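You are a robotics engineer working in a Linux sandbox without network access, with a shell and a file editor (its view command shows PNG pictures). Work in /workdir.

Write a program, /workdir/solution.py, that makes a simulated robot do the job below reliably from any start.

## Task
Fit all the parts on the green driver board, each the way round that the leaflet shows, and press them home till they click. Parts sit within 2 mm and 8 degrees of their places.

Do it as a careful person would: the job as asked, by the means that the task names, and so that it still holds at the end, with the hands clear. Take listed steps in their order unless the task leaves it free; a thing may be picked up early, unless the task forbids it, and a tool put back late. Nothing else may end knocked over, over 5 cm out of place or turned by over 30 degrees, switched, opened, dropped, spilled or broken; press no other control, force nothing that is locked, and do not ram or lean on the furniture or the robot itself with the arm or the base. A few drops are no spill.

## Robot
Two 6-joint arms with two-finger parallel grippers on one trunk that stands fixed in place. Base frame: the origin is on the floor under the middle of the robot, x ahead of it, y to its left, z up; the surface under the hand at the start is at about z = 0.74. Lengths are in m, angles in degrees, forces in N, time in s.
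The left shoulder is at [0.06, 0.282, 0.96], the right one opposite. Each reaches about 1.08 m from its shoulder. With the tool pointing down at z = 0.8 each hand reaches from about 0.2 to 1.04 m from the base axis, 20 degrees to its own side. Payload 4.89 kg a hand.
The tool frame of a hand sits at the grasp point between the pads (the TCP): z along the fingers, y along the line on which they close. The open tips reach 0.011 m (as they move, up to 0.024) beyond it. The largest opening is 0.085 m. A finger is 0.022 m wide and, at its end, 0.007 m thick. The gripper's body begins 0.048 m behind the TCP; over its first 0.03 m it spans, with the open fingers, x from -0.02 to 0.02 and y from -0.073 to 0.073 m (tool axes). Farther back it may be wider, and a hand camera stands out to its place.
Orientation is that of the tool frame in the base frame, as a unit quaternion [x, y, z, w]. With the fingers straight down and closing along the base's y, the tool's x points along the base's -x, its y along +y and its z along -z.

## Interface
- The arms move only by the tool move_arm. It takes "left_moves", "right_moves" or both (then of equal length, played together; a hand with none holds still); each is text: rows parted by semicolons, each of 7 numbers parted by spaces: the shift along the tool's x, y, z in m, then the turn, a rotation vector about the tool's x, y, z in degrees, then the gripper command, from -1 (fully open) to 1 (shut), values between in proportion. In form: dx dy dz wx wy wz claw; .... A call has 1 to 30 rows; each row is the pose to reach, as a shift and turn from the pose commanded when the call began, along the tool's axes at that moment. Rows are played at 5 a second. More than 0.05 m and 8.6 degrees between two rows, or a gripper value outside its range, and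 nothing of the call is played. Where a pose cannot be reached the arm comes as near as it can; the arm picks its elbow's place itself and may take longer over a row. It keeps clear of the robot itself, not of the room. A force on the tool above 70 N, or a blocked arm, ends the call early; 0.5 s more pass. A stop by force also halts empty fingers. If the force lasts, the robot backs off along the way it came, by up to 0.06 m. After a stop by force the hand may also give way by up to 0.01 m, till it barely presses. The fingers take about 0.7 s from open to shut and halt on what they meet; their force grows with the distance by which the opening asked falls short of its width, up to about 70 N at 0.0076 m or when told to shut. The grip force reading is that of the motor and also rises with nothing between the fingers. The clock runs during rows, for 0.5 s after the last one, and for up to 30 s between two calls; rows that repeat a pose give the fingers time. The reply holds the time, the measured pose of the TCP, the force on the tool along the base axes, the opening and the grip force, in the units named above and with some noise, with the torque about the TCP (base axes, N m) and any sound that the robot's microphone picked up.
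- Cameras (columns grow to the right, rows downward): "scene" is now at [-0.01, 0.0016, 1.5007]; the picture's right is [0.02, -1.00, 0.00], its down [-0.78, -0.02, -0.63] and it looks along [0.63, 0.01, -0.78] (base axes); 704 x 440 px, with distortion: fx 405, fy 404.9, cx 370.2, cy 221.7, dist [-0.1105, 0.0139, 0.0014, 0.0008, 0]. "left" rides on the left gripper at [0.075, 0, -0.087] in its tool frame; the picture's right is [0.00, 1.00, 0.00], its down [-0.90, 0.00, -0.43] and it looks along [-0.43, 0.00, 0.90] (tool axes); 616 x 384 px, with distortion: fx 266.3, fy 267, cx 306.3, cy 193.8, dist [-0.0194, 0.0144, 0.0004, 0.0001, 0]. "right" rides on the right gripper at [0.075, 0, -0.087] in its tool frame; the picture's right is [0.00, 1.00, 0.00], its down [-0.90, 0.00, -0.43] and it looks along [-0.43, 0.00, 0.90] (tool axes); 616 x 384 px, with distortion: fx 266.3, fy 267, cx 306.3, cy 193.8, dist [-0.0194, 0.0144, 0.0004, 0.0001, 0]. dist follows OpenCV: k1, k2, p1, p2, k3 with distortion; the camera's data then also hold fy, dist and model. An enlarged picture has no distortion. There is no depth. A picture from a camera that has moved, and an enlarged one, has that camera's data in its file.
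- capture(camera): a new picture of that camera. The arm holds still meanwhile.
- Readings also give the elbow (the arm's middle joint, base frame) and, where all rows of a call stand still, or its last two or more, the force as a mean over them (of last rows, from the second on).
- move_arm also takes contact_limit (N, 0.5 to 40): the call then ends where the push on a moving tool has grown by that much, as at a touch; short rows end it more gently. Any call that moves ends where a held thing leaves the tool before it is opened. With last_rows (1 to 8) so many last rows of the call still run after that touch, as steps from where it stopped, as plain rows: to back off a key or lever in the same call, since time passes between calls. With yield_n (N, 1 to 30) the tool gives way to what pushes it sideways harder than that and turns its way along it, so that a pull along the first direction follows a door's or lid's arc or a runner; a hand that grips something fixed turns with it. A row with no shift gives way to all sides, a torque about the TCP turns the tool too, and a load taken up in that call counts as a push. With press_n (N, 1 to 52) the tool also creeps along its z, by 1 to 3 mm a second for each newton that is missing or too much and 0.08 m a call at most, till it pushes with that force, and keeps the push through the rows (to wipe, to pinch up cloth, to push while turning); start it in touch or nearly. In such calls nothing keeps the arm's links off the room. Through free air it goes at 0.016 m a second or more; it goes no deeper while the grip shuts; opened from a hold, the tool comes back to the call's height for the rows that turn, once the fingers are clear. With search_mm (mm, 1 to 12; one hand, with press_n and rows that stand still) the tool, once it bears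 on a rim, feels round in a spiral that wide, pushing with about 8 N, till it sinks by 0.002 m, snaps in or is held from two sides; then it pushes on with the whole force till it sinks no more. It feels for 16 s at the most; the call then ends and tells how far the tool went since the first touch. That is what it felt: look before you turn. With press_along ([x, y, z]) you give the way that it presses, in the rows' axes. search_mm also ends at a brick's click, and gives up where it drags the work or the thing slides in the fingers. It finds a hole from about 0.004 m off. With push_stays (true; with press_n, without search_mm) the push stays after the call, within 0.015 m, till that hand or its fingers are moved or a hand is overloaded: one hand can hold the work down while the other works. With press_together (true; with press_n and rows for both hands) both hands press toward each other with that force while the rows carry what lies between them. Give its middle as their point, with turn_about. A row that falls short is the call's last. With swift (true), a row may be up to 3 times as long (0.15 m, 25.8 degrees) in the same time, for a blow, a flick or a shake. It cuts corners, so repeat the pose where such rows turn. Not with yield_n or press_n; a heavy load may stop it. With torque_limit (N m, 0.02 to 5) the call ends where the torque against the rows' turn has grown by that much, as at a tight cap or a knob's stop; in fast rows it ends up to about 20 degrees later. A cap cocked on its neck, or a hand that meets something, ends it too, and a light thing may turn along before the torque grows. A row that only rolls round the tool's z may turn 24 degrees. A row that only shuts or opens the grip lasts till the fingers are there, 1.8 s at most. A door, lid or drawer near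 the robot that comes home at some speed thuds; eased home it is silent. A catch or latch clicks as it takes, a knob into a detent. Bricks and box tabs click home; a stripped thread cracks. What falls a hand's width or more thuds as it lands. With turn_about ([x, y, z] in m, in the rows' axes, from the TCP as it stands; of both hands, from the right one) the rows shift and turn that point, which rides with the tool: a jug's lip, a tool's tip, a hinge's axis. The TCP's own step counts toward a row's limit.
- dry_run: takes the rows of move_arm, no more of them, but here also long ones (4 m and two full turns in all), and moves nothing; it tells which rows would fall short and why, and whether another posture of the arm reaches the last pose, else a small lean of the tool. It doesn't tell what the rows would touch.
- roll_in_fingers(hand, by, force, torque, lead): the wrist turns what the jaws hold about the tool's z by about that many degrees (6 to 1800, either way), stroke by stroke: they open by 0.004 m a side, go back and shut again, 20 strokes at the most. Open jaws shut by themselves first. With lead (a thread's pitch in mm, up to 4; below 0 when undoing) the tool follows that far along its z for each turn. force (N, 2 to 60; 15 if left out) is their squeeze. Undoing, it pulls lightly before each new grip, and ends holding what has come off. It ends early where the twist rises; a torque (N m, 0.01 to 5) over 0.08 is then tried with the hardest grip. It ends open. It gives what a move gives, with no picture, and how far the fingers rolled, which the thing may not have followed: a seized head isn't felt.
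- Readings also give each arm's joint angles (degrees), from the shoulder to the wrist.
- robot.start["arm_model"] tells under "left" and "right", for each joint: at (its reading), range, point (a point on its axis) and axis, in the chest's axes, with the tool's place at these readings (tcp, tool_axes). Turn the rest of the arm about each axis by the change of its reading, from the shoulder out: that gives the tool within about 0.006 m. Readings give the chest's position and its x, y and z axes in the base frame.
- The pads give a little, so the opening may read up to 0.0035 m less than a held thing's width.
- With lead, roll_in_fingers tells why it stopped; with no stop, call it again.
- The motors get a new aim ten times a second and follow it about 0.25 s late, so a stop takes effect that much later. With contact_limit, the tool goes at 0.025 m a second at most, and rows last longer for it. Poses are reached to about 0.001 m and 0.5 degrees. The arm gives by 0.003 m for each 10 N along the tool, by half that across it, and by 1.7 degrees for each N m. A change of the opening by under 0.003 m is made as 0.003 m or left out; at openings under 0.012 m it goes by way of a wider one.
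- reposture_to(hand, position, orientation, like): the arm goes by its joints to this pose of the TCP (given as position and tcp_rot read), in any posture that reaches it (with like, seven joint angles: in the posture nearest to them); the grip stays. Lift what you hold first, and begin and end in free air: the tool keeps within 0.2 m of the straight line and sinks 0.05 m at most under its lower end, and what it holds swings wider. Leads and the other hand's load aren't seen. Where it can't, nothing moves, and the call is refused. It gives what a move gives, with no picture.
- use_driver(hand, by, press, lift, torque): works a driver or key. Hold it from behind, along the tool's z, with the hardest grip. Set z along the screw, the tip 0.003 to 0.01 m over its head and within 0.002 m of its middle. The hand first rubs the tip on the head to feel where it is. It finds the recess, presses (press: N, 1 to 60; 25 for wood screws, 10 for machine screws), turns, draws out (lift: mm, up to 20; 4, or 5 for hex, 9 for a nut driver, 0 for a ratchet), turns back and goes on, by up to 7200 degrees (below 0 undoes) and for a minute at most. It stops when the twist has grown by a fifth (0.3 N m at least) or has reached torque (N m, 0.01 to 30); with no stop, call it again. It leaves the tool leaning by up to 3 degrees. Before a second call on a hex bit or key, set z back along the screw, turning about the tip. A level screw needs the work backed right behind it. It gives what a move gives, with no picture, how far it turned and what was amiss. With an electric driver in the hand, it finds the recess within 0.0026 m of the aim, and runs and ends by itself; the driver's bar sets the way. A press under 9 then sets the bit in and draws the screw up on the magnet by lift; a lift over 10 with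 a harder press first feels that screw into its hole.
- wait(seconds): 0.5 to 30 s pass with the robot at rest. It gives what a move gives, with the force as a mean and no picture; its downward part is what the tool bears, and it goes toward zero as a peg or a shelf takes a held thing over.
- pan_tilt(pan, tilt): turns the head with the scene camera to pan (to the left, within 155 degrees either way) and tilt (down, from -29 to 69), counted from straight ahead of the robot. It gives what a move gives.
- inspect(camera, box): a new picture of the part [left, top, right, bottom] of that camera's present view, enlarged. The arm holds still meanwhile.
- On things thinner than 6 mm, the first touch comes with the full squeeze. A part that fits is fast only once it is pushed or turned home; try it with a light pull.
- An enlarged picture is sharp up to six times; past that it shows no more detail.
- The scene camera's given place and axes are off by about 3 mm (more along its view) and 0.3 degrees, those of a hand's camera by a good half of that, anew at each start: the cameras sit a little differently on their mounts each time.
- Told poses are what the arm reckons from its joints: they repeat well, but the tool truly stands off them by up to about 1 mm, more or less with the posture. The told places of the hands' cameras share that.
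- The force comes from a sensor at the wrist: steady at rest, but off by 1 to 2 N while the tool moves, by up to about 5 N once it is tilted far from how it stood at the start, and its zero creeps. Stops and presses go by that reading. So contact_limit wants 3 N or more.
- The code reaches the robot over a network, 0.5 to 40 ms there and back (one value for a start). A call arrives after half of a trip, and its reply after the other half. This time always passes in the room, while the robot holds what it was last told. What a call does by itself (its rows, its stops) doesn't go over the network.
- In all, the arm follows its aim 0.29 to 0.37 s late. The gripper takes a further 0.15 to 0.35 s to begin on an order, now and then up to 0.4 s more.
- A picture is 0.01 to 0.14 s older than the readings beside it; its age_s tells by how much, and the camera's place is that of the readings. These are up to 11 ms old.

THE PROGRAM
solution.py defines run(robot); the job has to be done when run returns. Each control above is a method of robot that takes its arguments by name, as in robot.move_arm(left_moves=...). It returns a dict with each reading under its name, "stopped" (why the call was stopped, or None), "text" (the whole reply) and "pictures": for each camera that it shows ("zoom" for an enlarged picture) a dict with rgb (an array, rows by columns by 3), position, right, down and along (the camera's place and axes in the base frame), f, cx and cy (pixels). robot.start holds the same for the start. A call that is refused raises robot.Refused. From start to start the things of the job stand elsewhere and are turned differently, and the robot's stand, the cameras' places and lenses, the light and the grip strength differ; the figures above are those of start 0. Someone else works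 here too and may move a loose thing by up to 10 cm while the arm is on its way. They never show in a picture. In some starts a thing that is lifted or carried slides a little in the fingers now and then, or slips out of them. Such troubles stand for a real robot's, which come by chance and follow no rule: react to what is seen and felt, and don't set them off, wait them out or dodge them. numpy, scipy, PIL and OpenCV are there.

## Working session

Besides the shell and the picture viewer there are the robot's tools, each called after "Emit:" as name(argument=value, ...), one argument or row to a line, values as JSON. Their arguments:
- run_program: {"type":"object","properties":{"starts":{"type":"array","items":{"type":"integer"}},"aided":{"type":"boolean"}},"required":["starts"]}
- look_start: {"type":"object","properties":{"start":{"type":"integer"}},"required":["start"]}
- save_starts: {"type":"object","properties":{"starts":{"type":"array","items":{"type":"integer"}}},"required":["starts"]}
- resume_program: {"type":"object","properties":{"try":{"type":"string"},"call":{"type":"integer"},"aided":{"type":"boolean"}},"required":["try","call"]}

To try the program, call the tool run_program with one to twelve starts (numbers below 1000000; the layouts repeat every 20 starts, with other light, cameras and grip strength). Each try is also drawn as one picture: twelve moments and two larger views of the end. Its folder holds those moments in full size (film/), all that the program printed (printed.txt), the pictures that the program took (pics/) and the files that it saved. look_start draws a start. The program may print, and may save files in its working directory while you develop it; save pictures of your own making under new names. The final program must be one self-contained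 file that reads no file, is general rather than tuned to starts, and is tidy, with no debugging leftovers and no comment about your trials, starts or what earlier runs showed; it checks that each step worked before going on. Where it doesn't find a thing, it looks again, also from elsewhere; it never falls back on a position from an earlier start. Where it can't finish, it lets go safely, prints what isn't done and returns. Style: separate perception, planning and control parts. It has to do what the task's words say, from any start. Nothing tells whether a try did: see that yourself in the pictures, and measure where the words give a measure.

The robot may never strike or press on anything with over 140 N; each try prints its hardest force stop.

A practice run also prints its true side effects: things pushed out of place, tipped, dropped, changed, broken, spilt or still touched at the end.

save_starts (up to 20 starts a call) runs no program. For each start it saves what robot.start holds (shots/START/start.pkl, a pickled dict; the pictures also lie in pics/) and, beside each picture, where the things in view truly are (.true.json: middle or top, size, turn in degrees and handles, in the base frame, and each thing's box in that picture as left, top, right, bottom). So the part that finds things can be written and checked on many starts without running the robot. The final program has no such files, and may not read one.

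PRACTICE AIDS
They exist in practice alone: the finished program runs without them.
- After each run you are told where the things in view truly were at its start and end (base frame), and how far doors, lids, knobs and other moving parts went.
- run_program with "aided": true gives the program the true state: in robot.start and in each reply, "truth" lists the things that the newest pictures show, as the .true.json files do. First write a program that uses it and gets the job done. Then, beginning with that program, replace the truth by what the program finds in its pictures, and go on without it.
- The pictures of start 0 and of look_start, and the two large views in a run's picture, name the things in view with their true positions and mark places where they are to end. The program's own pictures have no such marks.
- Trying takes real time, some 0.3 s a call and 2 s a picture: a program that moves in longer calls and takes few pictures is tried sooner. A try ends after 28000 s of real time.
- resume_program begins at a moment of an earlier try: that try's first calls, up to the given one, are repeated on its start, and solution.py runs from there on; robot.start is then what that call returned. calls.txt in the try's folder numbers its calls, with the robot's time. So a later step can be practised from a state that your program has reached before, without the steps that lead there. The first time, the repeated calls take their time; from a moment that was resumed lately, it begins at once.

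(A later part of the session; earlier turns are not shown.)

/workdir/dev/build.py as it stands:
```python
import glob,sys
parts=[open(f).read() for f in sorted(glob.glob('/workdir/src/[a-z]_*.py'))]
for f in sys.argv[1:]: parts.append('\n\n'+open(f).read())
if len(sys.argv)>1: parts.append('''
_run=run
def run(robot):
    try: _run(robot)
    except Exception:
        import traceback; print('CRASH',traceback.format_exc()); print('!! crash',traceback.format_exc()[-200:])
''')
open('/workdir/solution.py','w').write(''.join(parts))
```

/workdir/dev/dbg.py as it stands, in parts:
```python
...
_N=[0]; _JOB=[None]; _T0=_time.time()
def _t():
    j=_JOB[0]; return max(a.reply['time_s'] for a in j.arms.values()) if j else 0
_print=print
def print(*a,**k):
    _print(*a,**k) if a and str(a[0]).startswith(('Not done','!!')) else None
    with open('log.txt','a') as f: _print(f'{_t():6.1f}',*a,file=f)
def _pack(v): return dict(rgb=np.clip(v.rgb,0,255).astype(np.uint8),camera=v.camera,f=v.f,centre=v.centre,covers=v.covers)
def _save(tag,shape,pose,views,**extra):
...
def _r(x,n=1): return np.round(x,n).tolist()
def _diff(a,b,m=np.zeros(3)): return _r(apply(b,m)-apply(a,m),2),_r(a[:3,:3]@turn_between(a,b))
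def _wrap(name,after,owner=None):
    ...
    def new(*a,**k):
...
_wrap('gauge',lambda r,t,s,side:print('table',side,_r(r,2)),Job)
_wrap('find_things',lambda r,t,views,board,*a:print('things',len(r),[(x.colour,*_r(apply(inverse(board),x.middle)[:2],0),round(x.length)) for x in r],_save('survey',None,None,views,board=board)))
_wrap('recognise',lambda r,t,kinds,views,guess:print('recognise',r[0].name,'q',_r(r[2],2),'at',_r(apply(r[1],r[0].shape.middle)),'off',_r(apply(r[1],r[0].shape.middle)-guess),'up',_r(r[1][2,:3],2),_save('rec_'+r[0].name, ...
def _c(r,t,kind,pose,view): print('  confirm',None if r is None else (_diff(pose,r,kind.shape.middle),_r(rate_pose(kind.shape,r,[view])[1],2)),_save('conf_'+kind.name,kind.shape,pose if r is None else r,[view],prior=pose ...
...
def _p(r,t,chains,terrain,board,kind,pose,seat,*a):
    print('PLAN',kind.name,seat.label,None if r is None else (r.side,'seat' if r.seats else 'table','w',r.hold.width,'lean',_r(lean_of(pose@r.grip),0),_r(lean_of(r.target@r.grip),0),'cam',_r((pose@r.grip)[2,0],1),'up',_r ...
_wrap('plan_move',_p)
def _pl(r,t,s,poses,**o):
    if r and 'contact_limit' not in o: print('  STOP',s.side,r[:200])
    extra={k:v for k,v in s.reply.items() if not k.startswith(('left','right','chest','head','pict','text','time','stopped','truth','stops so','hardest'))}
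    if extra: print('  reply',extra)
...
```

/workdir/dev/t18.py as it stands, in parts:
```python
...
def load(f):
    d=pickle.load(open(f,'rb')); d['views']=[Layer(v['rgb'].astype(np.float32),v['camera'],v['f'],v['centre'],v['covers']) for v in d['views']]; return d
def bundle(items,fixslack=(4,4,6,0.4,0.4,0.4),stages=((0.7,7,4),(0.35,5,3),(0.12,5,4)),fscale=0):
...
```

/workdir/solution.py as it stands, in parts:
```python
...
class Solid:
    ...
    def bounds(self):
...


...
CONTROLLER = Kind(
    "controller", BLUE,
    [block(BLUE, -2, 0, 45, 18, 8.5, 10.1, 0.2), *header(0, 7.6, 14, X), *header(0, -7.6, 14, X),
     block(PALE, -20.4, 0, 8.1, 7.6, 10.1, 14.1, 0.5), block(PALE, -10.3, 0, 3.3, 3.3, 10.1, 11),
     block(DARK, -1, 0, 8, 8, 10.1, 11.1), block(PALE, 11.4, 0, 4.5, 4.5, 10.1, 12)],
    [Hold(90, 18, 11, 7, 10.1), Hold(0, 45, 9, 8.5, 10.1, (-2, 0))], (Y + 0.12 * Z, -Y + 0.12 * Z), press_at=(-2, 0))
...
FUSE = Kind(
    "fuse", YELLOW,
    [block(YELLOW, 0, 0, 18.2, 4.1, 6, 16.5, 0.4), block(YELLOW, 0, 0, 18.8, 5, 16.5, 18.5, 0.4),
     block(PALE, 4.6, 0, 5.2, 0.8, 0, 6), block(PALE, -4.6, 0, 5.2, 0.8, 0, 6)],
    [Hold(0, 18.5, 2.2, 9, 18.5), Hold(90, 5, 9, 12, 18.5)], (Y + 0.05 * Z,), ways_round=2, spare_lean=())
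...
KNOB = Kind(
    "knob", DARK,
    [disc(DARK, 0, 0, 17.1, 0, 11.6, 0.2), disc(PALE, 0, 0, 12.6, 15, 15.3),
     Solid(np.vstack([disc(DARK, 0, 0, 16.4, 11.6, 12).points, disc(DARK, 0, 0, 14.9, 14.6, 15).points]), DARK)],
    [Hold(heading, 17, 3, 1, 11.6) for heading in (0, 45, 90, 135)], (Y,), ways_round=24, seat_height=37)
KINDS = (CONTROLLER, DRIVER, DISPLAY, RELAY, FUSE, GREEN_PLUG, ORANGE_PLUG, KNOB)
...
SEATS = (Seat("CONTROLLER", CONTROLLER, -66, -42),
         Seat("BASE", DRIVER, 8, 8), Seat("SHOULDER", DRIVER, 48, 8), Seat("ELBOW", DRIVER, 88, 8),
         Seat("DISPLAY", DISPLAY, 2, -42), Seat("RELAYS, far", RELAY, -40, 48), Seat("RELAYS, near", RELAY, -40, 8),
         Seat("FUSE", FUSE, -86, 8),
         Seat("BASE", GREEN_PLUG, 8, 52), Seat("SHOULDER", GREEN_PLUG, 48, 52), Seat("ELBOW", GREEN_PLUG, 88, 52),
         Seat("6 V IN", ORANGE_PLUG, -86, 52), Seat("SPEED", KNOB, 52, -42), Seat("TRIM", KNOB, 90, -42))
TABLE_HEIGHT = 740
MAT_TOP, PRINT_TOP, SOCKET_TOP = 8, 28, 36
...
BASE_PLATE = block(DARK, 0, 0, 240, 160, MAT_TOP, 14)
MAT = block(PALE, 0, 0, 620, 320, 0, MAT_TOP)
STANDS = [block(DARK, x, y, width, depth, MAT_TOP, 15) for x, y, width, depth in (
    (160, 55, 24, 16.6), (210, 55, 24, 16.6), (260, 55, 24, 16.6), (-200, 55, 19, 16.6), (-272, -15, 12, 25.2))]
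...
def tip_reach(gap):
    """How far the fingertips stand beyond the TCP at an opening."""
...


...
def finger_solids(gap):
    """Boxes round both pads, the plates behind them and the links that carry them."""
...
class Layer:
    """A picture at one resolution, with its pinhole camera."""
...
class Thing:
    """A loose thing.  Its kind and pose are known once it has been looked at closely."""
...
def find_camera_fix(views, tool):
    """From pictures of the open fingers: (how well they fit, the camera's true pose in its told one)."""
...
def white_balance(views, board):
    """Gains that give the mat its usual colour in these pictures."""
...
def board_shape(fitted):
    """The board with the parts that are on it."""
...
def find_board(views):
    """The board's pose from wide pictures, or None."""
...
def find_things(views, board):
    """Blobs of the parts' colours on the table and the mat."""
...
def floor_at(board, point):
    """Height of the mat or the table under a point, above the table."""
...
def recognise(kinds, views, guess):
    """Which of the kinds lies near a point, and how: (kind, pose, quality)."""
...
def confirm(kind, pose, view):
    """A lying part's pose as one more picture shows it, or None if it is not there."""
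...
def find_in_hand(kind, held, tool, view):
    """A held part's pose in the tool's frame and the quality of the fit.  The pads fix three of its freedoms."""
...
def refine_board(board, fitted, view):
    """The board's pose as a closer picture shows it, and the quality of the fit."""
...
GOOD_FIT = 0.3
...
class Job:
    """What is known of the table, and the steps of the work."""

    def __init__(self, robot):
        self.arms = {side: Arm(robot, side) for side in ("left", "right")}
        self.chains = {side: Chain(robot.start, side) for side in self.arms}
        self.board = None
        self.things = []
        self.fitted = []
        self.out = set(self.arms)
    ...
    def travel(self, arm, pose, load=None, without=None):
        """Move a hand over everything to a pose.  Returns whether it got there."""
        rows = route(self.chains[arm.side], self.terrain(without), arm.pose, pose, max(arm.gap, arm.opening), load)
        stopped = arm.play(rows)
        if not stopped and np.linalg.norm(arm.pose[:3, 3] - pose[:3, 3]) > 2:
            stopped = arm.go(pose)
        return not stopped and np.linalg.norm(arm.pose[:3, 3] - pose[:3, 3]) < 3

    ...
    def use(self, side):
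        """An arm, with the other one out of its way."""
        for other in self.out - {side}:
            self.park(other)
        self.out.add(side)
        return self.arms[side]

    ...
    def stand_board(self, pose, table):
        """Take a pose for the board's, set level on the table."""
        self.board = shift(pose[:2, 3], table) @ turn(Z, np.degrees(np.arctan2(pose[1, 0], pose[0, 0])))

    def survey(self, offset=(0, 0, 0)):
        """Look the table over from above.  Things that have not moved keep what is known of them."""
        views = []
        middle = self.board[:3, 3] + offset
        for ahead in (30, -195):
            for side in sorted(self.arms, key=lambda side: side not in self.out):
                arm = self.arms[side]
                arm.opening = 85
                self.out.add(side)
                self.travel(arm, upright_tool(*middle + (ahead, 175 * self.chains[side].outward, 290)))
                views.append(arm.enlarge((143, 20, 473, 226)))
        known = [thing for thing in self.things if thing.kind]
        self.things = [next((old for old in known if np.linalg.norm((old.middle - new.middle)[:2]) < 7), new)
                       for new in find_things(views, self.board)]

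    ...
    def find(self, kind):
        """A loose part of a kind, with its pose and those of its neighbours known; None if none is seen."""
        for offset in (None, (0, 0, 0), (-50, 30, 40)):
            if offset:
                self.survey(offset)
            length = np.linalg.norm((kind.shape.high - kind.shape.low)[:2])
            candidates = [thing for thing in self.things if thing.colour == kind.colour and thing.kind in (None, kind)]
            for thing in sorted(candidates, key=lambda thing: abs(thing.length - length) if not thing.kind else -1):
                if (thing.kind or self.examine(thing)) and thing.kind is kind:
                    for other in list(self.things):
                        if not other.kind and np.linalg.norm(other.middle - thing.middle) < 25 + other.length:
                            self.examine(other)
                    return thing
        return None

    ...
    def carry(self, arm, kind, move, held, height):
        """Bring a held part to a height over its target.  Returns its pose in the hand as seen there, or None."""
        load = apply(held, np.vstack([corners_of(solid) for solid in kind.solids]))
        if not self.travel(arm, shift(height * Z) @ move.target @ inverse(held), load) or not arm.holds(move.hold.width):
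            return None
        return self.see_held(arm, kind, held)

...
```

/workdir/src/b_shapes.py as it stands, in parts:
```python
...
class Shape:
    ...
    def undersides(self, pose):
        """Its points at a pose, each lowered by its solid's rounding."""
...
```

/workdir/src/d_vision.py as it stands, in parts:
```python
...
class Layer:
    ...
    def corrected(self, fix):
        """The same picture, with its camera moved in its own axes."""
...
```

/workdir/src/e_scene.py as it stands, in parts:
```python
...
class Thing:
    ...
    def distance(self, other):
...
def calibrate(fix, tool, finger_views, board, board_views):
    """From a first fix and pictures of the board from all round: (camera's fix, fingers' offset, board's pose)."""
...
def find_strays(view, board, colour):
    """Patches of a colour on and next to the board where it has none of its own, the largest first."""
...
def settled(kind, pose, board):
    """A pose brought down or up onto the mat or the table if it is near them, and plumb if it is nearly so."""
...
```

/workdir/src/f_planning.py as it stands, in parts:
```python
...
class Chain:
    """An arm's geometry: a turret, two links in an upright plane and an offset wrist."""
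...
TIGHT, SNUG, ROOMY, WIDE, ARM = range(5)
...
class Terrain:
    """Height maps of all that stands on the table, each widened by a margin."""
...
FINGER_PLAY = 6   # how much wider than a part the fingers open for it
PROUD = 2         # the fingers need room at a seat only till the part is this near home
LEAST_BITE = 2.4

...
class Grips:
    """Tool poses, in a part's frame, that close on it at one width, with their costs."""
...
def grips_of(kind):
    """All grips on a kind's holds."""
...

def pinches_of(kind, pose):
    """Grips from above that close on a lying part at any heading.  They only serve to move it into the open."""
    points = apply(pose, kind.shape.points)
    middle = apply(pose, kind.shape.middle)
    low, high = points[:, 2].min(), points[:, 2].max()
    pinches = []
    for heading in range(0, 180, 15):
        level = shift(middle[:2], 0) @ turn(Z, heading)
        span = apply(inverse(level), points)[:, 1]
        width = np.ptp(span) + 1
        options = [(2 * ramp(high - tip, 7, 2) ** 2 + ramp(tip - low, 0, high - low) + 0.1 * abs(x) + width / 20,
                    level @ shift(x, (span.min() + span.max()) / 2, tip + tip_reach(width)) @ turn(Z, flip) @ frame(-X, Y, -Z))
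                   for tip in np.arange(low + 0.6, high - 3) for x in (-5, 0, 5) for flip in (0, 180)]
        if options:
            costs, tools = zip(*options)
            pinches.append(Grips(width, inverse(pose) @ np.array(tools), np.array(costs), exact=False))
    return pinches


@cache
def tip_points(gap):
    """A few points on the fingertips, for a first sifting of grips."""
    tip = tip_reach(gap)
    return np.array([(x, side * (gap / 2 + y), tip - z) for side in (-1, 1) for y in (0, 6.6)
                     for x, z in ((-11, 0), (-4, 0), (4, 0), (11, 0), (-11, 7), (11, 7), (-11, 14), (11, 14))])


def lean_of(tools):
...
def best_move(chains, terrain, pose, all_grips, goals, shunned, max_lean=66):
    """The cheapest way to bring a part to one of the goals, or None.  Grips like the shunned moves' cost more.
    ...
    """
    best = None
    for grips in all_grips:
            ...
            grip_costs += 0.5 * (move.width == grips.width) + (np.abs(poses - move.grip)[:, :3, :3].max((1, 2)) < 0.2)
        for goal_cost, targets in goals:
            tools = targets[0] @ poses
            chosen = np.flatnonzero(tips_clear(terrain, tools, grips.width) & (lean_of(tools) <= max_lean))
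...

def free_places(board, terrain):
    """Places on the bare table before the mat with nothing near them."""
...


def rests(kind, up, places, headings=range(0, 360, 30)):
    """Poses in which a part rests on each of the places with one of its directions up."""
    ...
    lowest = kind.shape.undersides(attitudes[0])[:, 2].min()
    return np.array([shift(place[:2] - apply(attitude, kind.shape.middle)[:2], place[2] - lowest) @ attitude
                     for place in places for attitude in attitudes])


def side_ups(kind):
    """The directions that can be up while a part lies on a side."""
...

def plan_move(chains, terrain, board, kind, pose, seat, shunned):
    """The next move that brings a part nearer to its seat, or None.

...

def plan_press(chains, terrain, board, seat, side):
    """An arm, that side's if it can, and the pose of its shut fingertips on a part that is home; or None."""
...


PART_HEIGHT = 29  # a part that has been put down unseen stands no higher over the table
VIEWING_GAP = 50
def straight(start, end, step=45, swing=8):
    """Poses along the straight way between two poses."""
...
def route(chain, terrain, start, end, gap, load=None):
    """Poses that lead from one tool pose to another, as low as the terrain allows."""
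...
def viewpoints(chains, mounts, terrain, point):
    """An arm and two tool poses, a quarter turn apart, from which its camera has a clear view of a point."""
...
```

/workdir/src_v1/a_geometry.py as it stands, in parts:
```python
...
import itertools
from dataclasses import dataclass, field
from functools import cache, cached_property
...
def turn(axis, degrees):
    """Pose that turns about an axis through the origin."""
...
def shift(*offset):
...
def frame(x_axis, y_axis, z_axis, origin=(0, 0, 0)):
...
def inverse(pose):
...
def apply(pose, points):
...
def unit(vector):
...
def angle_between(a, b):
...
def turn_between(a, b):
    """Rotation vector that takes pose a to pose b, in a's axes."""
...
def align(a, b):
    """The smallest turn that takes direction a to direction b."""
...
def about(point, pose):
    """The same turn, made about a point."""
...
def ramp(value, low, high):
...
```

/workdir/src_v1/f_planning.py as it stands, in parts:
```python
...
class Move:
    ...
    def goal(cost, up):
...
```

```bash
cd /workdir; python - <<'E'
p='src/f_planning.py'; s=open(p).read()
s=s.replace("LEAST_BITE = 2.4","LEAST_BITE = 3    # the pads ride over a face that they overlap by less")
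a=s.index('def pinches_of'); b=s.index('@cache\ndef tip_points')
s=s[:a]+'''def pinches_of(kind, pose):
    """Grips from above that close on a lying part at any heading.  They only serve to move it into the open."""
    points = apply(pose, kind.shape.points)
    low, high = points[:, 2].min(), points[:, 2].max()
    pinches = []
    for heading in range(0, 180, 15):
        level = shift(apply(pose, kind.shape.middle)[:2], 0) @ turn(Z, heading)
        span = apply(inverse(level), points)[:, 1]
        width = np.ptp(span) + 1
        tools, costs = [], []
        for height, along, lean in itertools.product(np.arange(low + 0.6, high - LEAST_BITE), (-5, 0, 5), (-25, 0, 25)):
            lowest = level @ shift(along, span.min() + width / 2, height) @ turn(Y, 180 + lean)
            tools += [lowest @ shift(7 * np.sign(lean), 0, -tip_reach(width) - 4 * np.sin(np.radians(abs(lean))))
                      @ turn(Z, flip) for flip in (0, 180)]
            costs += [2 * ramp(high - height, 7, 2) ** 2 + ramp(height, low, high) + abs(along) / 10 + width / 20] * 2
        if tools:
            pinches.append(Grips(width, inverse(pose) @ np.array(tools), np.array(costs), exact=False))
    return pinches


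'''+s[b:]
a=s.index('def free_places'); b=s.index('def rests')
s=s[:a]+'''def free_places(board, terrain, rows=(-215, -265), height=0):
    """Places with nothing near them; unless told otherwise, on the bare table before the mat."""
    places = apply(board, [(x, y, height) for y in rows for x in range(-280, 281, 70)])
    places = places[places[:, 0] > 370]
    ring = np.array([(r * np.cos(a), r * np.sin(a), 0) for r in (0, 20, 38) for a in np.arange(12) * np.pi / 6])
    return places[terrain.height(places[:, None] + ring, WIDE).max(1) < terrain.table + height + 1]


'''+s[b:]
a=s.index('def plan_move'); b=s.index('def plan_press')
s=s[:a]+'''def overhanging_rests(kind, up, board, terrain):
    """Poses in which a part lies on the mat with the end of its x axis out over the front edge."""
    places = free_places(board, terrain, [MAT.bounds[0, 1] + kind.shape.high[0] - kind.shape.middle[0] - 9.5], MAT_TOP)
    (x, y), (to_x, to_y) = align(up, Z)[:2, 0], -board[:2, 1]
    return rests(kind, up, places, [np.degrees(np.arctan2(to_y, to_x) - np.arctan2(y, x))])


def plan_move(chains, terrain, board, kind, pose, seat, shunned):
    """The next move that brings a part nearer to its seat, or None.

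    A part goes straight to its seat if it can.  Else it is stood up on the table, or laid on a side from
    which it can be stood up.  Else it is moved to where the fingers can get at it: a part on its back
    to the mat's edge, any other into the open.
    """
    places, up = free_places(board, terrain), pose[2, :3]
    ways_round = kind.symmetries[::3 if kind is KNOB else 1]
    seated = [(0, (board @ shift(PROUD * Z) @ seat.pose @ same)[None]) for same in ways_round]
    standing = [(lean / 12, rests(kind, apply(turn(Y, tilt), Z), places))
                for lean in kind.spare_lean for tilt in {lean, -lean}]

    def advance(start, shun):
        move = best_move(chains, terrain, start, grips_of(kind), seated, shun, 2 if kind.spare_lean else 55)
        if move:
            return replace(move, seats=True)
        return best_move(chains, terrain, start, grips_of(kind), standing, shun)

    def lay(start, shun):
        lying = [(0, rests(kind, side, places)) for side in side_ups(kind)]
        for _ in range(6):
            move = best_move(chains, terrain, start, grips_of(kind), lying, shun)
            if move is None or advance(move.target, ()):
                return move
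            lying = [(0, poses[np.abs(poses - move.target)[:, :3, :3].max((1, 2)) > 0.1]) for _, poses in lying]
        return None

    def expose():
        overhanging = [(0, overhanging_rests(kind, up, board, terrain))] if up[2] < -0.8 else []
        move = best_move(chains, terrain, pose, grips_of(kind), overhanging, shunned)
        if move and lay(move.target, ()):
            return replace(move, exact=False)
        return best_move(chains, terrain, pose, pinches_of(kind, pose), [(0, rests(kind, up, places))], shunned)

    return advance(pose, shunned) or lay(pose, shunned) or expose()


def plan_put_down(chains, terrain, board, kind, move, tool, held):
    """A move that puts a held part on the table as it is, or None."""
    pose = tool @ held
    grips = [Grips(move.width, inverse(held)[None], np.zeros(1), exact=False)]
    goals = [(0, rests(kind, pose[2, :3], free_places(board, terrain)))]
    return best_move({move.side: chains[move.side]}, terrain, pose, grips, goals, ())


'''+s[b:]
s=s.replace('''    return np.array([shift(place[:2] - apply(attitude, kind.shape.middle)[:2], place[2] - lowest) @ attitude
                     for place in places for attitude in attitudes])''','''    return np.reshape([shift(place[:2] - apply(attitude, kind.shape.middle)[:2], place[2] - lowest) @ attitude
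                       for place in places for attitude in attitudes], (-1, 4, 4))''')
s=s.replace('''        for goal_cost, targets in goals:
''','''        for goal_cost, targets in (goal for goal in goals if len(goal[1])):
''')
s=s.replace('''PART_HEIGHT = 29''','''def sits_in(board, seat, pose):
    """Whether a part is in the mouth of its socket, so that a push from above should take it home."""
    offset = inverse(board @ seat.pose) @ pose
    askew = min(np.linalg.norm(turn_between(same, offset)) for same in seat.kind.symmetries)
    return np.linalg.norm(offset[:2, 3]) < 2.5 and offset[2, 3] < seat.kind.entry + 1.5 and askew < 12


def way_out(tool):
    """The steepest direction in which the pads slide along what they are round."""
    return unit(Z - tool[2, 1] * tool[:3, 1])


PART_HEIGHT = 29''')
open(p,'w').write(s)
p='src/a_geometry.py'; s=open(p).read()
s=s.replace("from dataclasses import dataclass, field","from dataclasses import dataclass, replace")
open(p,'w').write(s)
E
cat > src/g_control.py <<'E'


# ======================================================================================
# Control
# ======================================================================================

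def camera_pose(picture):
    pose = frame(picture["right"], picture["down"], picture["along"], np.array(picture["position"]) * 1000)
    pose[:3, :3] = Rotation.from_matrix(pose[:3, :3]).as_matrix()
    return pose


def upright_tool(x, y, z):
    return frame(-X, Y, -Z, (x, y, z))


class Arm:
    """One arm with its gripper and its camera.  Its pose is that of the fingers, which may be off the told one."""

    def __init__(self, robot, side):
        self.robot, self.side = robot, side
        self.finger_offset, self.camera_fix, self.white = np.eye(4), np.eye(4), np.ones(3, np.float32)
        self.opening, self.clicked = 85, False
        self.read(robot.start)
        picture = robot.start["pictures"][side]
        self.mount = inverse(self.pose) @ camera_pose(picture)
        self.lens = picture["f"], np.array([picture["cx"], picture["cy"]]), np.array(picture["rgb"].shape[1::-1])

    def read(self, reply):
        self.told = shift(np.array(reply[f"{self.side}_position"]) * 1000)
        self.told[:3, :3] = Rotation.from_quat(reply[f"{self.side}_tcp_rot"]).as_matrix()
        self.gap = reply[f"{self.side}_finger_gap"] * 1000
        self.clicked |= any(sound in str(reply.get("heard")) for sound in ("snap", "click"))

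    @property
    def pose(self):
        return self.told @ self.finger_offset

    def play(self, poses, **options):
        """Go through the poses, one a row.  Returns why the arm stopped early, or None."""
        claw = np.clip(1 - self.opening / 42.5, -1, 1)
        poses = [pose @ inverse(self.finger_offset) for pose in poses]
        for first in range(0, len(poses), 30):
            start = poses[first - 1] if first else self.told
            rows = [(*(inverse(start) @ pose)[:3, 3] / 1000, *turn_between(start, pose), claw)
                    for pose in poses[first:first + 30]]
            text = "; ".join(" ".join(f"{value:.5f}" for value in row) for row in rows)
            try:
                reply = self.robot.move_arm(**{f"{self.side}_moves": text}, **options)
            except self.robot.Refused as refusal:
                return str(refusal) or "refused"
            self.read(reply)
            if reply["stopped"]:
                return reply["stopped"]
        return None

    def go(self, pose):
        return self.play(straight(self.pose, pose) + [pose])

    def rise(self, height, way=Z):
        return self.go(shift(height * way) @ self.pose)

    def lower(self, pose, way=Z, force=3):
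        """Line up over a pose and go down to it gently.  Returns how far short of it something stopped the hand."""
        def height():
            return (self.pose[:3, 3] - pose[:3, 3]) @ way

        top, near = (shift(distance * way) @ pose for distance in (height(), min(height(), 7)))
        self.play(straight(self.pose, top, 5, 3) + [top] + straight(top, near, 5) + straight(near, pose, 1.5) + [pose],
                  contact_limit=force)
        return height()

    def press(self, force, **options):
        """Push straight down with a force."""
        return self.play([self.pose] * 8, press_n=force, press_along=list(self.pose[:3, :3].T @ -Z), **options)

    def set_opening(self, opening):
        self.opening = opening
        self.play([self.pose])

    def holds(self, move):
        """Whether the fingers are shut on something as wide as a move expects."""
        return (move.width - 1.1 if move.exact else 3) < self.gap < move.width + 1.6

    def fingers(self):
        return [apply(self.pose, solid.corners) for solid in finger_solids(self.gap)]

    def look(self, point, width, covers=None, backdrop=None):
        """An enlarged picture round a point, that many mm wide there."""
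        f, centre, size = self.lens
        local = apply(inverse(self.told @ self.mount), point)
        half = np.clip(width / 2 * f / local[2], 52, size[0] / 2) * size / size[0]
        middle = np.clip(centre + f * local[:2] / local[2], half, size - half)
        return self.enlarge(np.hstack([middle - half, middle + half]), covers, backdrop)

    def enlarge(self, box, covers=None, backdrop=None):
        """A picture of a box of the camera's view.  Unless told otherwise, the fingers count as covering it."""
        picture = self.robot.inspect(camera=self.side, box=[int(round(edge)) for edge in box])["pictures"]["zoom"]
        rgb = cv2.GaussianBlur(picture["rgb"].astype(np.float32) * self.white, (0, 0), 0.7)
        return Layer(rgb, camera_pose(picture) @ self.camera_fix, picture["f"], (picture["cx"], picture["cy"]),
                     self.fingers() if covers is None else covers, backdrop)
E
cat > src/h_job.py <<'E'


# ======================================================================================
# The job
# ======================================================================================

PARKING = {"left": upright_tool(370, 500, 1100), "right": upright_tool(370, -370, 1100)}
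FINGER_BOXES = ((130, 215, 250, 290), (365, 215, 485, 290))  # where a camera sees its open fingertips
CLEAR_BOX = (143, 20, 473, 226)                              # where it sees past them
SURVEY_SHIFTS = ((0, 0, 0), (-50, 30, 40), (10, 110, 20), (-30, -110, 20))
MOVES_PER_PART = 14


class Job:
    """What is known of the table, and the steps of the work."""

    def __init__(self, robot):
        self.arms = {side: Arm(robot, side) for side in ("left", "right")}
        self.chains = {side: Chain(robot.start, side) for side in self.arms}
        self.board = None
        self.things = []  # the loose things, those last handled first
        self.fitted = []
        self.out = set(self.arms)

    # ---- Getting about

    def terrain(self, without=None):
        return Terrain(self.board, self.fitted, [thing for thing in self.things if thing is not without])

    def travel(self, arm, pose, load=None):
        """Move a hand over everything to a pose.  Returns whether it got there."""
        def miss():
            return np.linalg.norm(arm.pose[:3, 3] - pose[:3, 3])

        stopped = arm.play(route(self.chains[arm.side], self.terrain(), arm.pose, pose, max(arm.gap, arm.opening), load))
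        if not stopped and miss() > 2:
            stopped = arm.go(pose)
        return not stopped and miss() < 3

    def park(self, side):
        if side in self.out:
            self.travel(self.arms[side], PARKING[side])
            self.out.remove(side)

    def use(self, side):
        """An arm, with the other one out of its way."""
        for other in self.out - {side}:
            self.park(other)
        self.out.add(side)
        return self.arms[side]

    # ---- Getting ready

    def set_up(self):
        """Find the board and the loose things, and gauge both arms.  Returns whether the board was found."""
        for x in (600, 720, 480):
            views = {}
            for side, arm in self.arms.items():
                arm.go(upright_tool(x, 150 * self.chains[side].outward, 1120))
                views[side] = arm.enlarge((0, 0, *arm.lens[2]))
            board = find_board(list(views.values()))
            if board is not None:
                break
        else:
            return False
        for side, arm in self.arms.items():
            arm.white = white_balance(views[side], board)
        self.stand_board(board, TABLE_HEIGHT)
        self.survey()
        tables = [self.gauge(side) for side in ("right", "left")]
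        self.stand_board(self.board, np.mean(tables))
        return True

    def stand_board(self, pose, table):
        """Take a pose for the board's, set level on the table."""
        self.board = shift(pose[:2, 3], table) @ turn(Z, np.degrees(np.arctan2(pose[1, 0], pose[0, 0])))

    def gauge(self, side):
        """Find how a camera and its fingers truly sit on their arm.  Returns the table's height by touch."""
        arm, chain = self.use(side), self.chains[side]
        places = free_places(self.board, self.terrain())
        places = sorted(places, key=lambda place: np.linalg.norm(place[:2] - (400, 100 * chain.outward)))
        fixes = []
        for place in places[:3] or [self.board[:3, 3] - 220 * X]:
            self.travel(arm, upright_tool(*place + 45 * Z))
            views = [arm.enlarge(box, ()) for box in FINGER_BOXES]
            fixes.append((*find_camera_fix(views, arm.pose), arm.pose, views))
            if fixes[-1][0] > 0.6:
                break
        _, fix, tool, finger_views = max(fixes, key=lambda fix: fix[0])

        arm.set_opening(0)
        arm.lower(upright_tool(*arm.pose[:2, 3], self.board[2, 3] + tip_reach(0) - 8))
        table = arm.pose[2, 3] - tip_reach(0)
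        arm.rise(20)
        self.stand_board(self.board, table if abs(table - TABLE_HEIGHT) < 6 else TABLE_HEIGHT)

        arm.opening = 85
        centre, views = apply(self.board, SOCKET_TOP * Z), []
        for roll in (-120, 0, 120):
            self.travel(arm, chain.tool(centre + 95 * Z, -Z, roll) @ shift(-15, 0, 0))
            views.append(arm.look(centre, 230))
        arm.camera_fix, arm.finger_offset, board = calibrate(fix, tool, finger_views, self.board, views)
        self.stand_board(board, self.board[2, 3])
        return self.board[2, 3]

    # ---- Finding things

    def backdrop(self):
        return board_shape(self.fitted, [BASE_PLATE, *STANDS]), self.board

    def on_board(self, thing):
        return np.all(np.abs(apply(inverse(self.board), thing.middle)[:2]) < BASE_PLATE.bounds[1, :2] + 8)

    def survey(self, offset=(0, 0, 0)):
        """Look the table over from above.  Things that have not moved keep what is known of them."""
        views = []
        for ahead in (30, -195):
            for side in sorted(self.arms, key=lambda side: side not in self.out):
                arm = self.arms[side]
                arm.opening = 85
                self.out.add(side)
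                self.travel(arm, upright_tool(*self.board[:3, 3] + offset + (ahead, 175 * self.chains[side].outward, 290)))
                views.append(arm.enlarge(CLEAR_BOX))
        known = [thing for thing in self.things if thing.kind]
        strays = [thing for thing in known if self.on_board(thing)]
        found = [next((old for old in known if old.distance(new) < 7), new) for new in find_things(views, self.board)
                 if all(new.distance(stray) > 18 for stray in strays)]
        self.things = list(dict.fromkeys(strays + found))

    def look_for(self, kind, offset=(0, 0, 0)):
        """Look the table over, and the board for a part of a kind that may have fallen on it."""
        self.survey(offset)
        arm = self.use("left" if self.board[1, 3] + offset[1] > 0 else "right")
        self.travel(arm, upright_tool(*self.board[:3, 3] + (15, offset[1] / 4, 185)))
        for stray in find_strays(arm.enlarge(CLEAR_BOX, backdrop=self.backdrop()), self.board, kind.colour)[:4]:
            if all(stray.distance(thing) > 14 for thing in self.things):
                self.things.insert(0, stray)
                if self.examine(stray, [kind]):
                    return

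    def examine(self, thing, kinds=None):
        """Look at a thing closely from two sides.  It is forgotten if it is no loose part."""
        middle = thing.middle
        plan = viewpoints(self.chains, {side: arm.mount for side, arm in self.arms.items()}, self.terrain(), middle)
        if plan:
            arm, chain = self.use(plan[0]), self.chains[plan[0]]
            arm.opening = VIEWING_GAP
            views = []
            for tool in sorted(plan[1], key=lambda tool: abs(chain.roll(tool) - chain.roll(arm.pose))):
                self.travel(arm, tool)
                views.append(arm.look(middle, 1.6 * max(thing.length, 20) + 40, backdrop=self.backdrop()))
            kind, pose, quality = recognise(kinds or [kind for kind in KINDS if kind.colour == thing.colour], views, middle)
            part = Thing.part(kind, settled(kind, pose, self.board))
            others = [other.middle for other in self.things if other.kind and other is not thing]
            others += [apply(self.board @ seat.pose, seat.kind.shape.middle) for seat in self.fitted]
            if quality > GOOD_FIT and all(np.linalg.norm(part.middle - other) > 7 for other in others):
                thing.colour, thing.outline, thing.kind, thing.pose = part.colour, part.outline, part.kind, part.pose
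                return True
        self.things.remove(thing)
        return False

    def find(self, kind, passed):
        """A loose part of a kind, with its pose and those of its neighbours known; None if none is seen."""
        length = np.linalg.norm((kind.shape.high - kind.shape.low)[:2])
        for offset in (None, *SURVEY_SHIFTS):
            if offset:
                self.look_for(kind, offset)
            any_colour = offset is SURVEY_SHIFTS[-1]
            candidates = [thing for thing in self.things if thing not in passed and thing.kind in (None, kind)
                          and (any_colour or thing.colour == kind.colour)]
            candidates.sort(key=lambda thing: -2 if self.on_board(thing) else -1 if thing.kind else abs(thing.length - length))
            for thing in candidates:
                if (thing.kind or self.examine(thing, KINDS if any_colour else None)) and thing.kind is kind:
                    for other in list(self.things):
                        if not other.kind and other.distance(thing) < 22 + other.length:
                            self.examine(other)
                    return thing
            if passed:
                break
        return None

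    # ---- Handling parts

    def take(self, thing, move):
        """Grip a part.  Returns its pose in the tool's frame, or None."""
        kind, arm = thing.kind, self.use(move.side)
        arm.opening = move.width + FINGER_PLAY
        way = way_out(thing.pose @ move.grip)
        if not self.travel(arm, shift(28 * way) @ thing.pose @ move.grip):
            return None
        pose = confirm(kind, thing.pose, arm.look(thing.middle, 30 + 2 * kind.shape.radius))
        if pose is None:
            self.things.remove(thing)
            self.look_for(kind)
            return None

        tool = pose @ move.grip
        tips = apply(tool, tip_points(round(arm.opening)))
        feel = 1.5 if (tips[:, 2] - floor_at(self.board, tips)).min() < 1.6 else 0  # For a thin part, feel for the floor.
        if arm.lower(shift(-feel * way) @ tool, way) < feel + 2:
            held = inverse(move.grip)
            held[[0, 2], 3] = (inverse(arm.pose) @ pose)[[0, 2], 3]
            arm.set_opening(0)
            if arm.holds(move):
                self.things.remove(thing)
                return held
            arm.set_opening(move.width + FINGER_PLAY)
        arm.rise(30, way)
        thing.kind = None
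        return None

    def carry(self, arm, kind, move, held, height):
        """Bring a held part to a height over its target.  Returns its pose in the hand as seen there, or None."""
        for _ in range(2):
            arrived = self.travel(arm, shift(height * Z) @ move.target @ inverse(held), apply(held, kind.shape.corners))
            if arm.gap < 3:
                self.look_for(kind)
                return None
            if arrived:
                return self.see_held(arm, kind, held) if move.exact else held
        self.put_down(arm, kind, move, held)
        return None

    def see_held(self, arm, kind, held):
        view = arm.look(apply(arm.pose @ held, kind.shape.middle), 3 * kind.shape.radius, ())
        seen, quality = find_in_hand(kind, held, arm.pose, view)
        return seen if quality > 0.2 else held

    def let_go(self, arm, kind, held):
        """Open the fingers and draw them off.  Returns the part as it was left."""
        thing = Thing.part(kind, arm.pose @ held)
        arm.set_opening(max(arm.gap, 6) + FINGER_PLAY)
        arm.rise(26, way_out(arm.pose))
        self.things.insert(0, thing)
        return thing

    def set_down(self, arm, kind, move, held):
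        """Rest a held part on the table or the mat."""
        held = self.carry(arm, kind, move, held, 12)
        if held is None:
            return
        short = arm.lower(shift(-4 * Z) @ move.target @ inverse(held)) - 4
        thing = self.let_go(arm, kind, held)
        if move.exact and abs(short) < 2.5:
            up = min([Z, *side_ups(kind)], key=lambda up: angle_between(up, thing.pose[2, :3]))
            pose = about(thing.middle, align(thing.pose[:3, :3] @ up, Z)) @ thing.pose
            thing.pose = shift((self.board[2, 3] - kind.shape.undersides(pose)[:, 2].min()) * Z) @ pose
        else:
            thing.kind = None

    def put_down(self, arm, kind, move, held):
        """Be rid of a held part: on a free place if one can be reached, else on whatever is under it."""
        arm.rise(15)
        aside = plan_put_down(self.chains, self.terrain(), self.board, kind, move, arm.pose, held)
        if aside:
            self.travel(arm, shift(12 * Z) @ aside.target @ inverse(held), apply(held, kind.shape.corners))
        drop = apply(arm.pose @ held, kind.shape.corners)[:, 2].min() - self.board[2, 3] + 3
        arm.lower(shift(-drop * Z) @ arm.pose)
        self.things.remove(self.let_go(arm, kind, held))
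        self.look_for(kind)

    def insert(self, arm, seat, move, held):
        """Bring a held part into its socket and push it.  Returns whether it clicked home."""
        kind = seat.kind
        way_round = inverse(self.board @ shift(PROUD * Z) @ seat.pose) @ move.target
        held = self.carry(arm, kind, move, held, kind.entry + 4)
        if held is None:
            return False
        for attempt in range(3):
            if attempt:
                arm.rise(6)
                held = self.see_held(arm, kind, held)
            covers = arm.fingers() + [apply(arm.pose @ held, kind.shape.points)]
            view = arm.look(apply(self.board, seat.pose[:3, 3]), 130, covers)
            board, quality = refine_board(self.board, self.fitted, view)
            if quality > GOOD_FIT:
                self.stand_board(board, self.board[2, 3])
            tool = self.board @ seat.pose @ way_round @ inverse(held)
            arm.clicked = False
            short = arm.lower(tool, force=5)
            if short < kind.entry + 2.5 and not arm.clicked and arm.gap > 3:
                arm.press(25, **({"search_mm": 3 + attempt} if short > 3.5 else {}))
            if arm.clicked or arm.gap < 3 or arm.pose[2, 3] - tool[2, 3] < kind.entry - 2:
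                break
        else:
            self.put_down(arm, kind, move, held)
            return False
        thing = self.let_go(arm, kind, held)
        if arm.clicked:
            self.things.remove(thing)
            return True
        return self.press_home(thing, seat, arm.side)

    def press_home(self, thing, seat, side):
        """Press a part that sits in its socket with the shut fingertips, till it clicks.  Returns whether it is home."""
        plan = plan_press(self.chains, Terrain(self.board, [*self.fitted, seat], [t for t in self.things if t is not thing]),
                          self.board, seat, side)
        home = False
        if plan:
            arm, tool = self.use(plan[0]), plan[1]
            arm.rise(10)
            arm.opening, arm.clicked = 0, False
            if self.travel(arm, shift((seat.kind.entry + 6) * Z) @ tool):
                short = arm.lower(shift(-2 * Z) @ tool, force=4) - 2
                for force in (25, 38, 51) if -1.5 < short < seat.kind.entry - 1 else ():
                    if not arm.clicked:
                        arm.press(force)
                home = arm.clicked or (short > -1.5 and abs(arm.pose[2, 3] - tool[2, 3]) < 1)
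                arm.rise(20)
        self.things.remove(thing)
        if not home:
            self.look_for(seat.kind)
        return home

    def fit(self, seat):
        """Fit a part at a seat, by as many moves as it takes.  Returns whether it is home."""
        shunned, passed, pressed = [], [], False
        for _ in range(MOVES_PER_PART):
            thing = self.find(seat.kind, passed)
            if thing is None:
                return False
            if not pressed and sits_in(self.board, seat, thing.pose):
                pressed = True
                if self.press_home(thing, seat, min(self.out)):
                    return True
                continue
            move = plan_move(self.chains, self.terrain(thing), self.board, thing.kind, thing.pose, seat, shunned)
            if move is None:
                passed.append(thing)
                continue
            held = self.take(thing, move)
            if held is None:
                shunned.append(move)
            elif not move.seats:
                self.set_down(self.arms[move.side], seat.kind, move, held)
            elif self.insert(self.arms[move.side], seat, move, held):
                return True
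        return False

    def work(self):
        """Fit the parts in the leaflet's order, and go back to any that failed."""
        for second_round in (False, True):
            for seat in SEATS:
                if seat not in self.fitted:
                    if second_round:
                        self.things = []
                        self.look_for(seat.kind)
                    if self.fit(seat):
                        self.fitted.append(seat)
        for side in self.arms:
            self.park(side)


def run(robot):
    job = Job(robot)
    if not job.set_up():
        print("Not done: the driver board was not found.")
        return
    job.work()
    missing = [f"{seat.kind.name} ({seat.label})" for seat in SEATS if seat not in job.fitted]
    print("Not done: " + ", ".join(missing) + "." if missing else "All the parts are home.")
E
cd dev; python - <<'E'
s=open('dbg.py').read()
s=s.replace("def _t():\n    j=_JOB[0]; return max(a.reply['time_s'] for a in j.arms.values()) if j else 0","_NOW=[0]; _CALLS=[0]\ndef _t(): return _NOW[0]")
s=s.replace("startswith(('Not done','!!'))","startswith(('Not done','!!','All the'))")
s=s.replace("covers=v.covers)","covers=v.covers,fitted=[SEATS.index(x) for x in _JOB[0].fitted],board=_JOB[0].board,bd=v.backdrop is not None)")
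s=s.replace("r.hold.width,","_r(r.width),'' if r.exact else 'LOOSE',")
a=s.index('def _pl(')
s=s[:a]+'''def _rd(r,t,s,reply):
    s.reply=reply; s.force=np.array(reply[s.side+'_wrist_force']); _NOW[0]=reply['time_s']
    if reply.get('heard'): print('  heard',reply['heard'])
_wrap('read',_rd,Arm)
def _pl(r,t,s,poses,**o):
    if r and ('contact_limit' not in o or 'left the tool' in r or 'passed its limit' in r): print('  STOP',s.side,r[:230])
    extra={k:v for k,v in s.reply.items() if not k.startswith(('left','right','chest','head','pict','text','time','stopped','truth','stops so','hardest','heard'))}
    if 'press_n' in o: print('  press',o['press_n'],o.get('search_mm',''),_r(s.pose[:3,3]-_LAST[0][:3,3],2),_r(s.force),_r(s.gap),extra or '')
    elif extra: print('  reply',extra)
_wrap('play',_pl,Arm)
_LAST=[None]
def _lo(r,t,s,pose,*a,**k): _LAST[0]=pose; print('  lower',_r(s.pose[:3,3]-pose[:3,3],2),_r(s.force),'touch' if s.reply['stopped'] else '')
_wrap('lower',_lo,Arm)
_wrap('set_opening',lambda r,t,s,o:print('  opening',_r(o),_r(s.gap),s.reply[s.side+'_gripper_force'],_r(s.force)),Arm)
_wrap('travel',lambda r,t,s,arm,pose,*a,**k:r or print('  travel failed',arm.side,_r(pose[:3,3],0),_diff(pose,arm.pose),arm.reply[arm.side+'_joint angles']),Job)
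_wrap('calibrate',lambda r,t,fix,tool,fv,board,bv:print('calibrate',_r(r[0][:3,3],2),_r(turn_between(np.eye(4),r[0]),2),'off',_r(r[1][:2,3],2),'board',_r(r[2][:3,3],2),_save('cal',board_shape([]),r[2],[v.corrected(r[0]) for v in bv])))
_wrap('find_strays',lambda r,t,view,board,colour:print('strays',[(*_r(apply(inverse(board),x.middle)[:2],0),round(x.length)) for x in r],_save('strays',None,None,[view],colour=colour)))
_wrap('fit',lambda r,t,s,seat:print('== FIT',seat.kind.name,seat.label,r,'call',_CALLS[0]),Job)
_wrap('press_home',lambda r,t,s,*a:print('  press_home',r),Job)
_wrap('put_down',lambda r,t,s,*a:print('  PUT DOWN'),Job)
class _Robot:
    def __init__(s,r): s._r=r
    def __getattr__(s,n):
        if n in ('move_arm','inspect'): _CALLS[0]+=1
        return getattr(s._r,n)
_run0=run
def run(robot): _run0(_Robot(robot))
'''
s=s.replace("_wrap('find_things',lambda r,t,views,board,*a:print('things',len(r),[(x.colour,*_r(apply(inverse(board),x.middle)[:2],0),round(x.length)) for x in r]","_wrap('find_things',lambda r,t,views,board,*a:print('things',len(r),' '.join('PDBRGOY'[x.colour]+'%.0f,%.0f'%tuple(apply(inverse(board),x.middle)[:2]) for x in r)")
s=s.replace("'at',_r(apply(r[1],r[0].shape.middle))","'at',_r(apply(inverse(_JOB[0].board)@r[1],r[0].shape.middle))")
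open('dbg.py','w').write(s)
s=open('t18.py').read()
s=s.replace("v['centre'],v['covers']) for v in d['views']]; return d","v['centre'],v['covers'],(board_shape([SEATS[i] for i in v['fitted']],[BASE_PLATE,*STANDS]),v['board']) if v.get('bd') else None) for v in d['views']]; return d")
open('t18.py','w').write(s)
E
cat > t26.py <<'E'
from util import *
import pickle,time
st=pickle.load(open('../shots/4/start.pkl','rb')); chains={side:Chain(st,side) for side in ('left','right')}
board=shift(760,5,740)@turn(Z,-90)
def sim(kind,pose,seat):
    for i in range(6):
        t=time.process_time(); m=plan_move(chains,Terrain(board,[],[]),board,kind,pose,seat,())
        print(kind.name,np.round(apply(inverse(board)@pose,kind.shape.middle)),pose[2,:3].round(2),None if m is None else (m.side,m.seats,float(round(m.width,1)),m.exact,int(lean_of(pose@m.grip)),int(lean_of(m.target@m.grip)),float(round(m.cost,2))),round(time.process_time()-t,1))
        if m is None or m.seats: break
        pose=m.target
P=apply(board,[(-174,-190,0)])
sim(CONTROLLER,rests(CONTROLLER,unit((-0.07,0,-1)),P,[20])[0],SEATS[0])
for i in (4,1,5,8,12): sim(SEATS[i].kind,rests(SEATS[i].kind,-Z,P,[20])[0],SEATS[i])
sim(FUSE,rests(FUSE,unit((0.5,-0.86,0.07)),apply(board,[(-318,-9,0)]),[90])[0],SEATS[7])
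sim(FUSE,rests(FUSE,unit((0.5,-0.86,0.07)),apply(board,[(-318,-9,0)]),[0])[0],SEATS[7])
print([plan_press(chains,Terrain(board,SEATS,[]),board,s,'left') is not None for s in SEATS])
E
python t26.py; python build.py dbg.py; python -m pyflakes ../solution.py 2>&1 | head
```

```text
controller [-174. -190.    6.] [-0.07  0.   -1.  ] ('left', False, 22.4, False, 0, 0, 1.21) 0.7
controller [-210. -215.    6.] [-0.07  0.   -1.  ] ('left', False, 18.7, False, 0, 0, 0.98) 0.4
controller [-210. -215.    6.] [-0.07  0.   -1.  ] ('left', False, 18.7, False, 0, 0, 0.98) 0.4
controller [-210. -215.    6.] [-0.07  0.   -1.  ] ('left', False, 18.7, False, 0, 0, 0.98) 0.5
controller [-210. -215.    6.] [-0.07  0.   -1.  ] ('left', False, 18.7, False, 0, 0, 0.98) 0.4
controller [-210. -215.    6.] [-0.07  0.   -1.  ] ('left', False, 18.7, False, 0, 0, 0.98) 0.4
display [-174. -190.    6.] [ 0.  0. -1.] ('left', False, 27.9, True, 60, 40, 4.48) 0.4
display [-140. -215.   13.] [0.   0.98 0.18] ('left', False, 27.9, True, 49, 29, 1.01) 0.1
display [-140. -215.    6.] [0. 0. 1.] ('left', True, 27.9, True, 0, 0, 0.52) 0.1
driver [-174. -190.   11.] [ 0.  0. -1.] ('left', False, 20.6, True, 40, 33, 1.26) 1.1
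driver [-140. -215.    7.] [ 0.96  0.   -0.28] ('left', False, 20.6, True, 56, 38, 3.32) 0.1
driver [-140. -215.   12.] [0.21 0.   0.98] ('left', True, 8.8, True, 11, 0, 0.61) 0.1
relay [-174. -190.   12.] [ 0.  0. -1.] ('left', False, 15.6, True, 50, 40, 1.36) 0.7
relay [-210. -215.   10.] [0. 1. 0.] ('left', False, 15.6, True, 40, 50, 1.22) 0.2
relay [-210. -215.   12.] [0. 0. 1.] ('left', True, 15.6, True, 0, 0, 0.5) 0.2
green plug [-174. -190.   10.] [ 0.  0. -1.] ('left', False, 15.0, False, 0, 0, 0.24) 0.9
green plug [-140. -162.   18.] [ 0.  0. -1.] ('left', False, 12.0, True, 49, 40, 1.53) 0.5
green plug [-140. -215.    8.] [1. 0. 0.] ('left', False, 12.0, True, 40, 50, 1.51) 0.1
green plug [-140. -215.   10.] [0. 0. 1.] ('left', True, 15.0, True, 0, 0, 0.6) 0.1
knob [-174. -190.    8.] [ 0.  0. -1.] ('left', False, 17.0, True, 60, 29, 1.48) 0.9
knob [-210. -215.    9.] [0. 1. 0.] ('left', False, 17.0, True, 25, 65, 2.35) 0.2
knob [-210. -215.    8.] [0. 0. 1.] ('left', True, 17.0, True, 0, 0, 0.42) 0.4
fuse [-318.   -9.    6.] [ 0.5  -0.86  0.07] ('left', False, 23.9, False, 24, 24, 2.47) 0.6
fuse [-280. -215.    6.] [ 0.5  -0.86  0.07] ('left', False, 18.7, False, 0, 0, 0.98) 0.3
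fuse [-280. -215.    6.] [ 0.5  -0.86  0.07] ('left', False, 18.7, False, 0, 0, 0.98) 0.3
fuse [-280. -215.    6.] [ 0.5  -0.86  0.07] ('left', False, 18.7, False, 0, 0, 0.98) 0.3
fuse [-280. -215.    6.] [ 0.5  -0.86  0.07] ('left', False, 18.7, False, 0, 0, 0.98) 0.3
fuse [-280. -215.    6.] [ 0.5  -0.86  0.07] ('left', False, 18.7, False, 0, 0, 0.98) 0.3
fuse [-318.   -9.    6.] [ 0.5  -0.86  0.07] ('left', False, 23.5, False, 24, 25, 2.45) 0.4
fuse [-280. -215.    6.] [ 0.5  -0.86  0.07] ('left', False, 18.7, False, 0, 0, 0.98) 0.3
fuse [-280. -215.    6.] [ 0.5  -0.86  0.07] ('left', False, 18.7, False, 0, 0, 0.98) 0.3
fuse [-280. -215.    6.] [ 0.5  -0.86  0.07] ('left', False, 18.7, False, 0, 0, 0.98) 0.3
fuse [-280. -215.    6.] [ 0.5  -0.86  0.07] ('left', False, 18.7, False, 0, 0, 0.98) 0.3
fuse [-280. -215.    6.] [ 0.5  -0.86  0.07] ('left', False, 18.7, False, 0, 0, 0.98) 0.3
[True, True, True, True, True, True, True, True, True, True, True, True, True, True]
python3.13: No module named pyflakes
```

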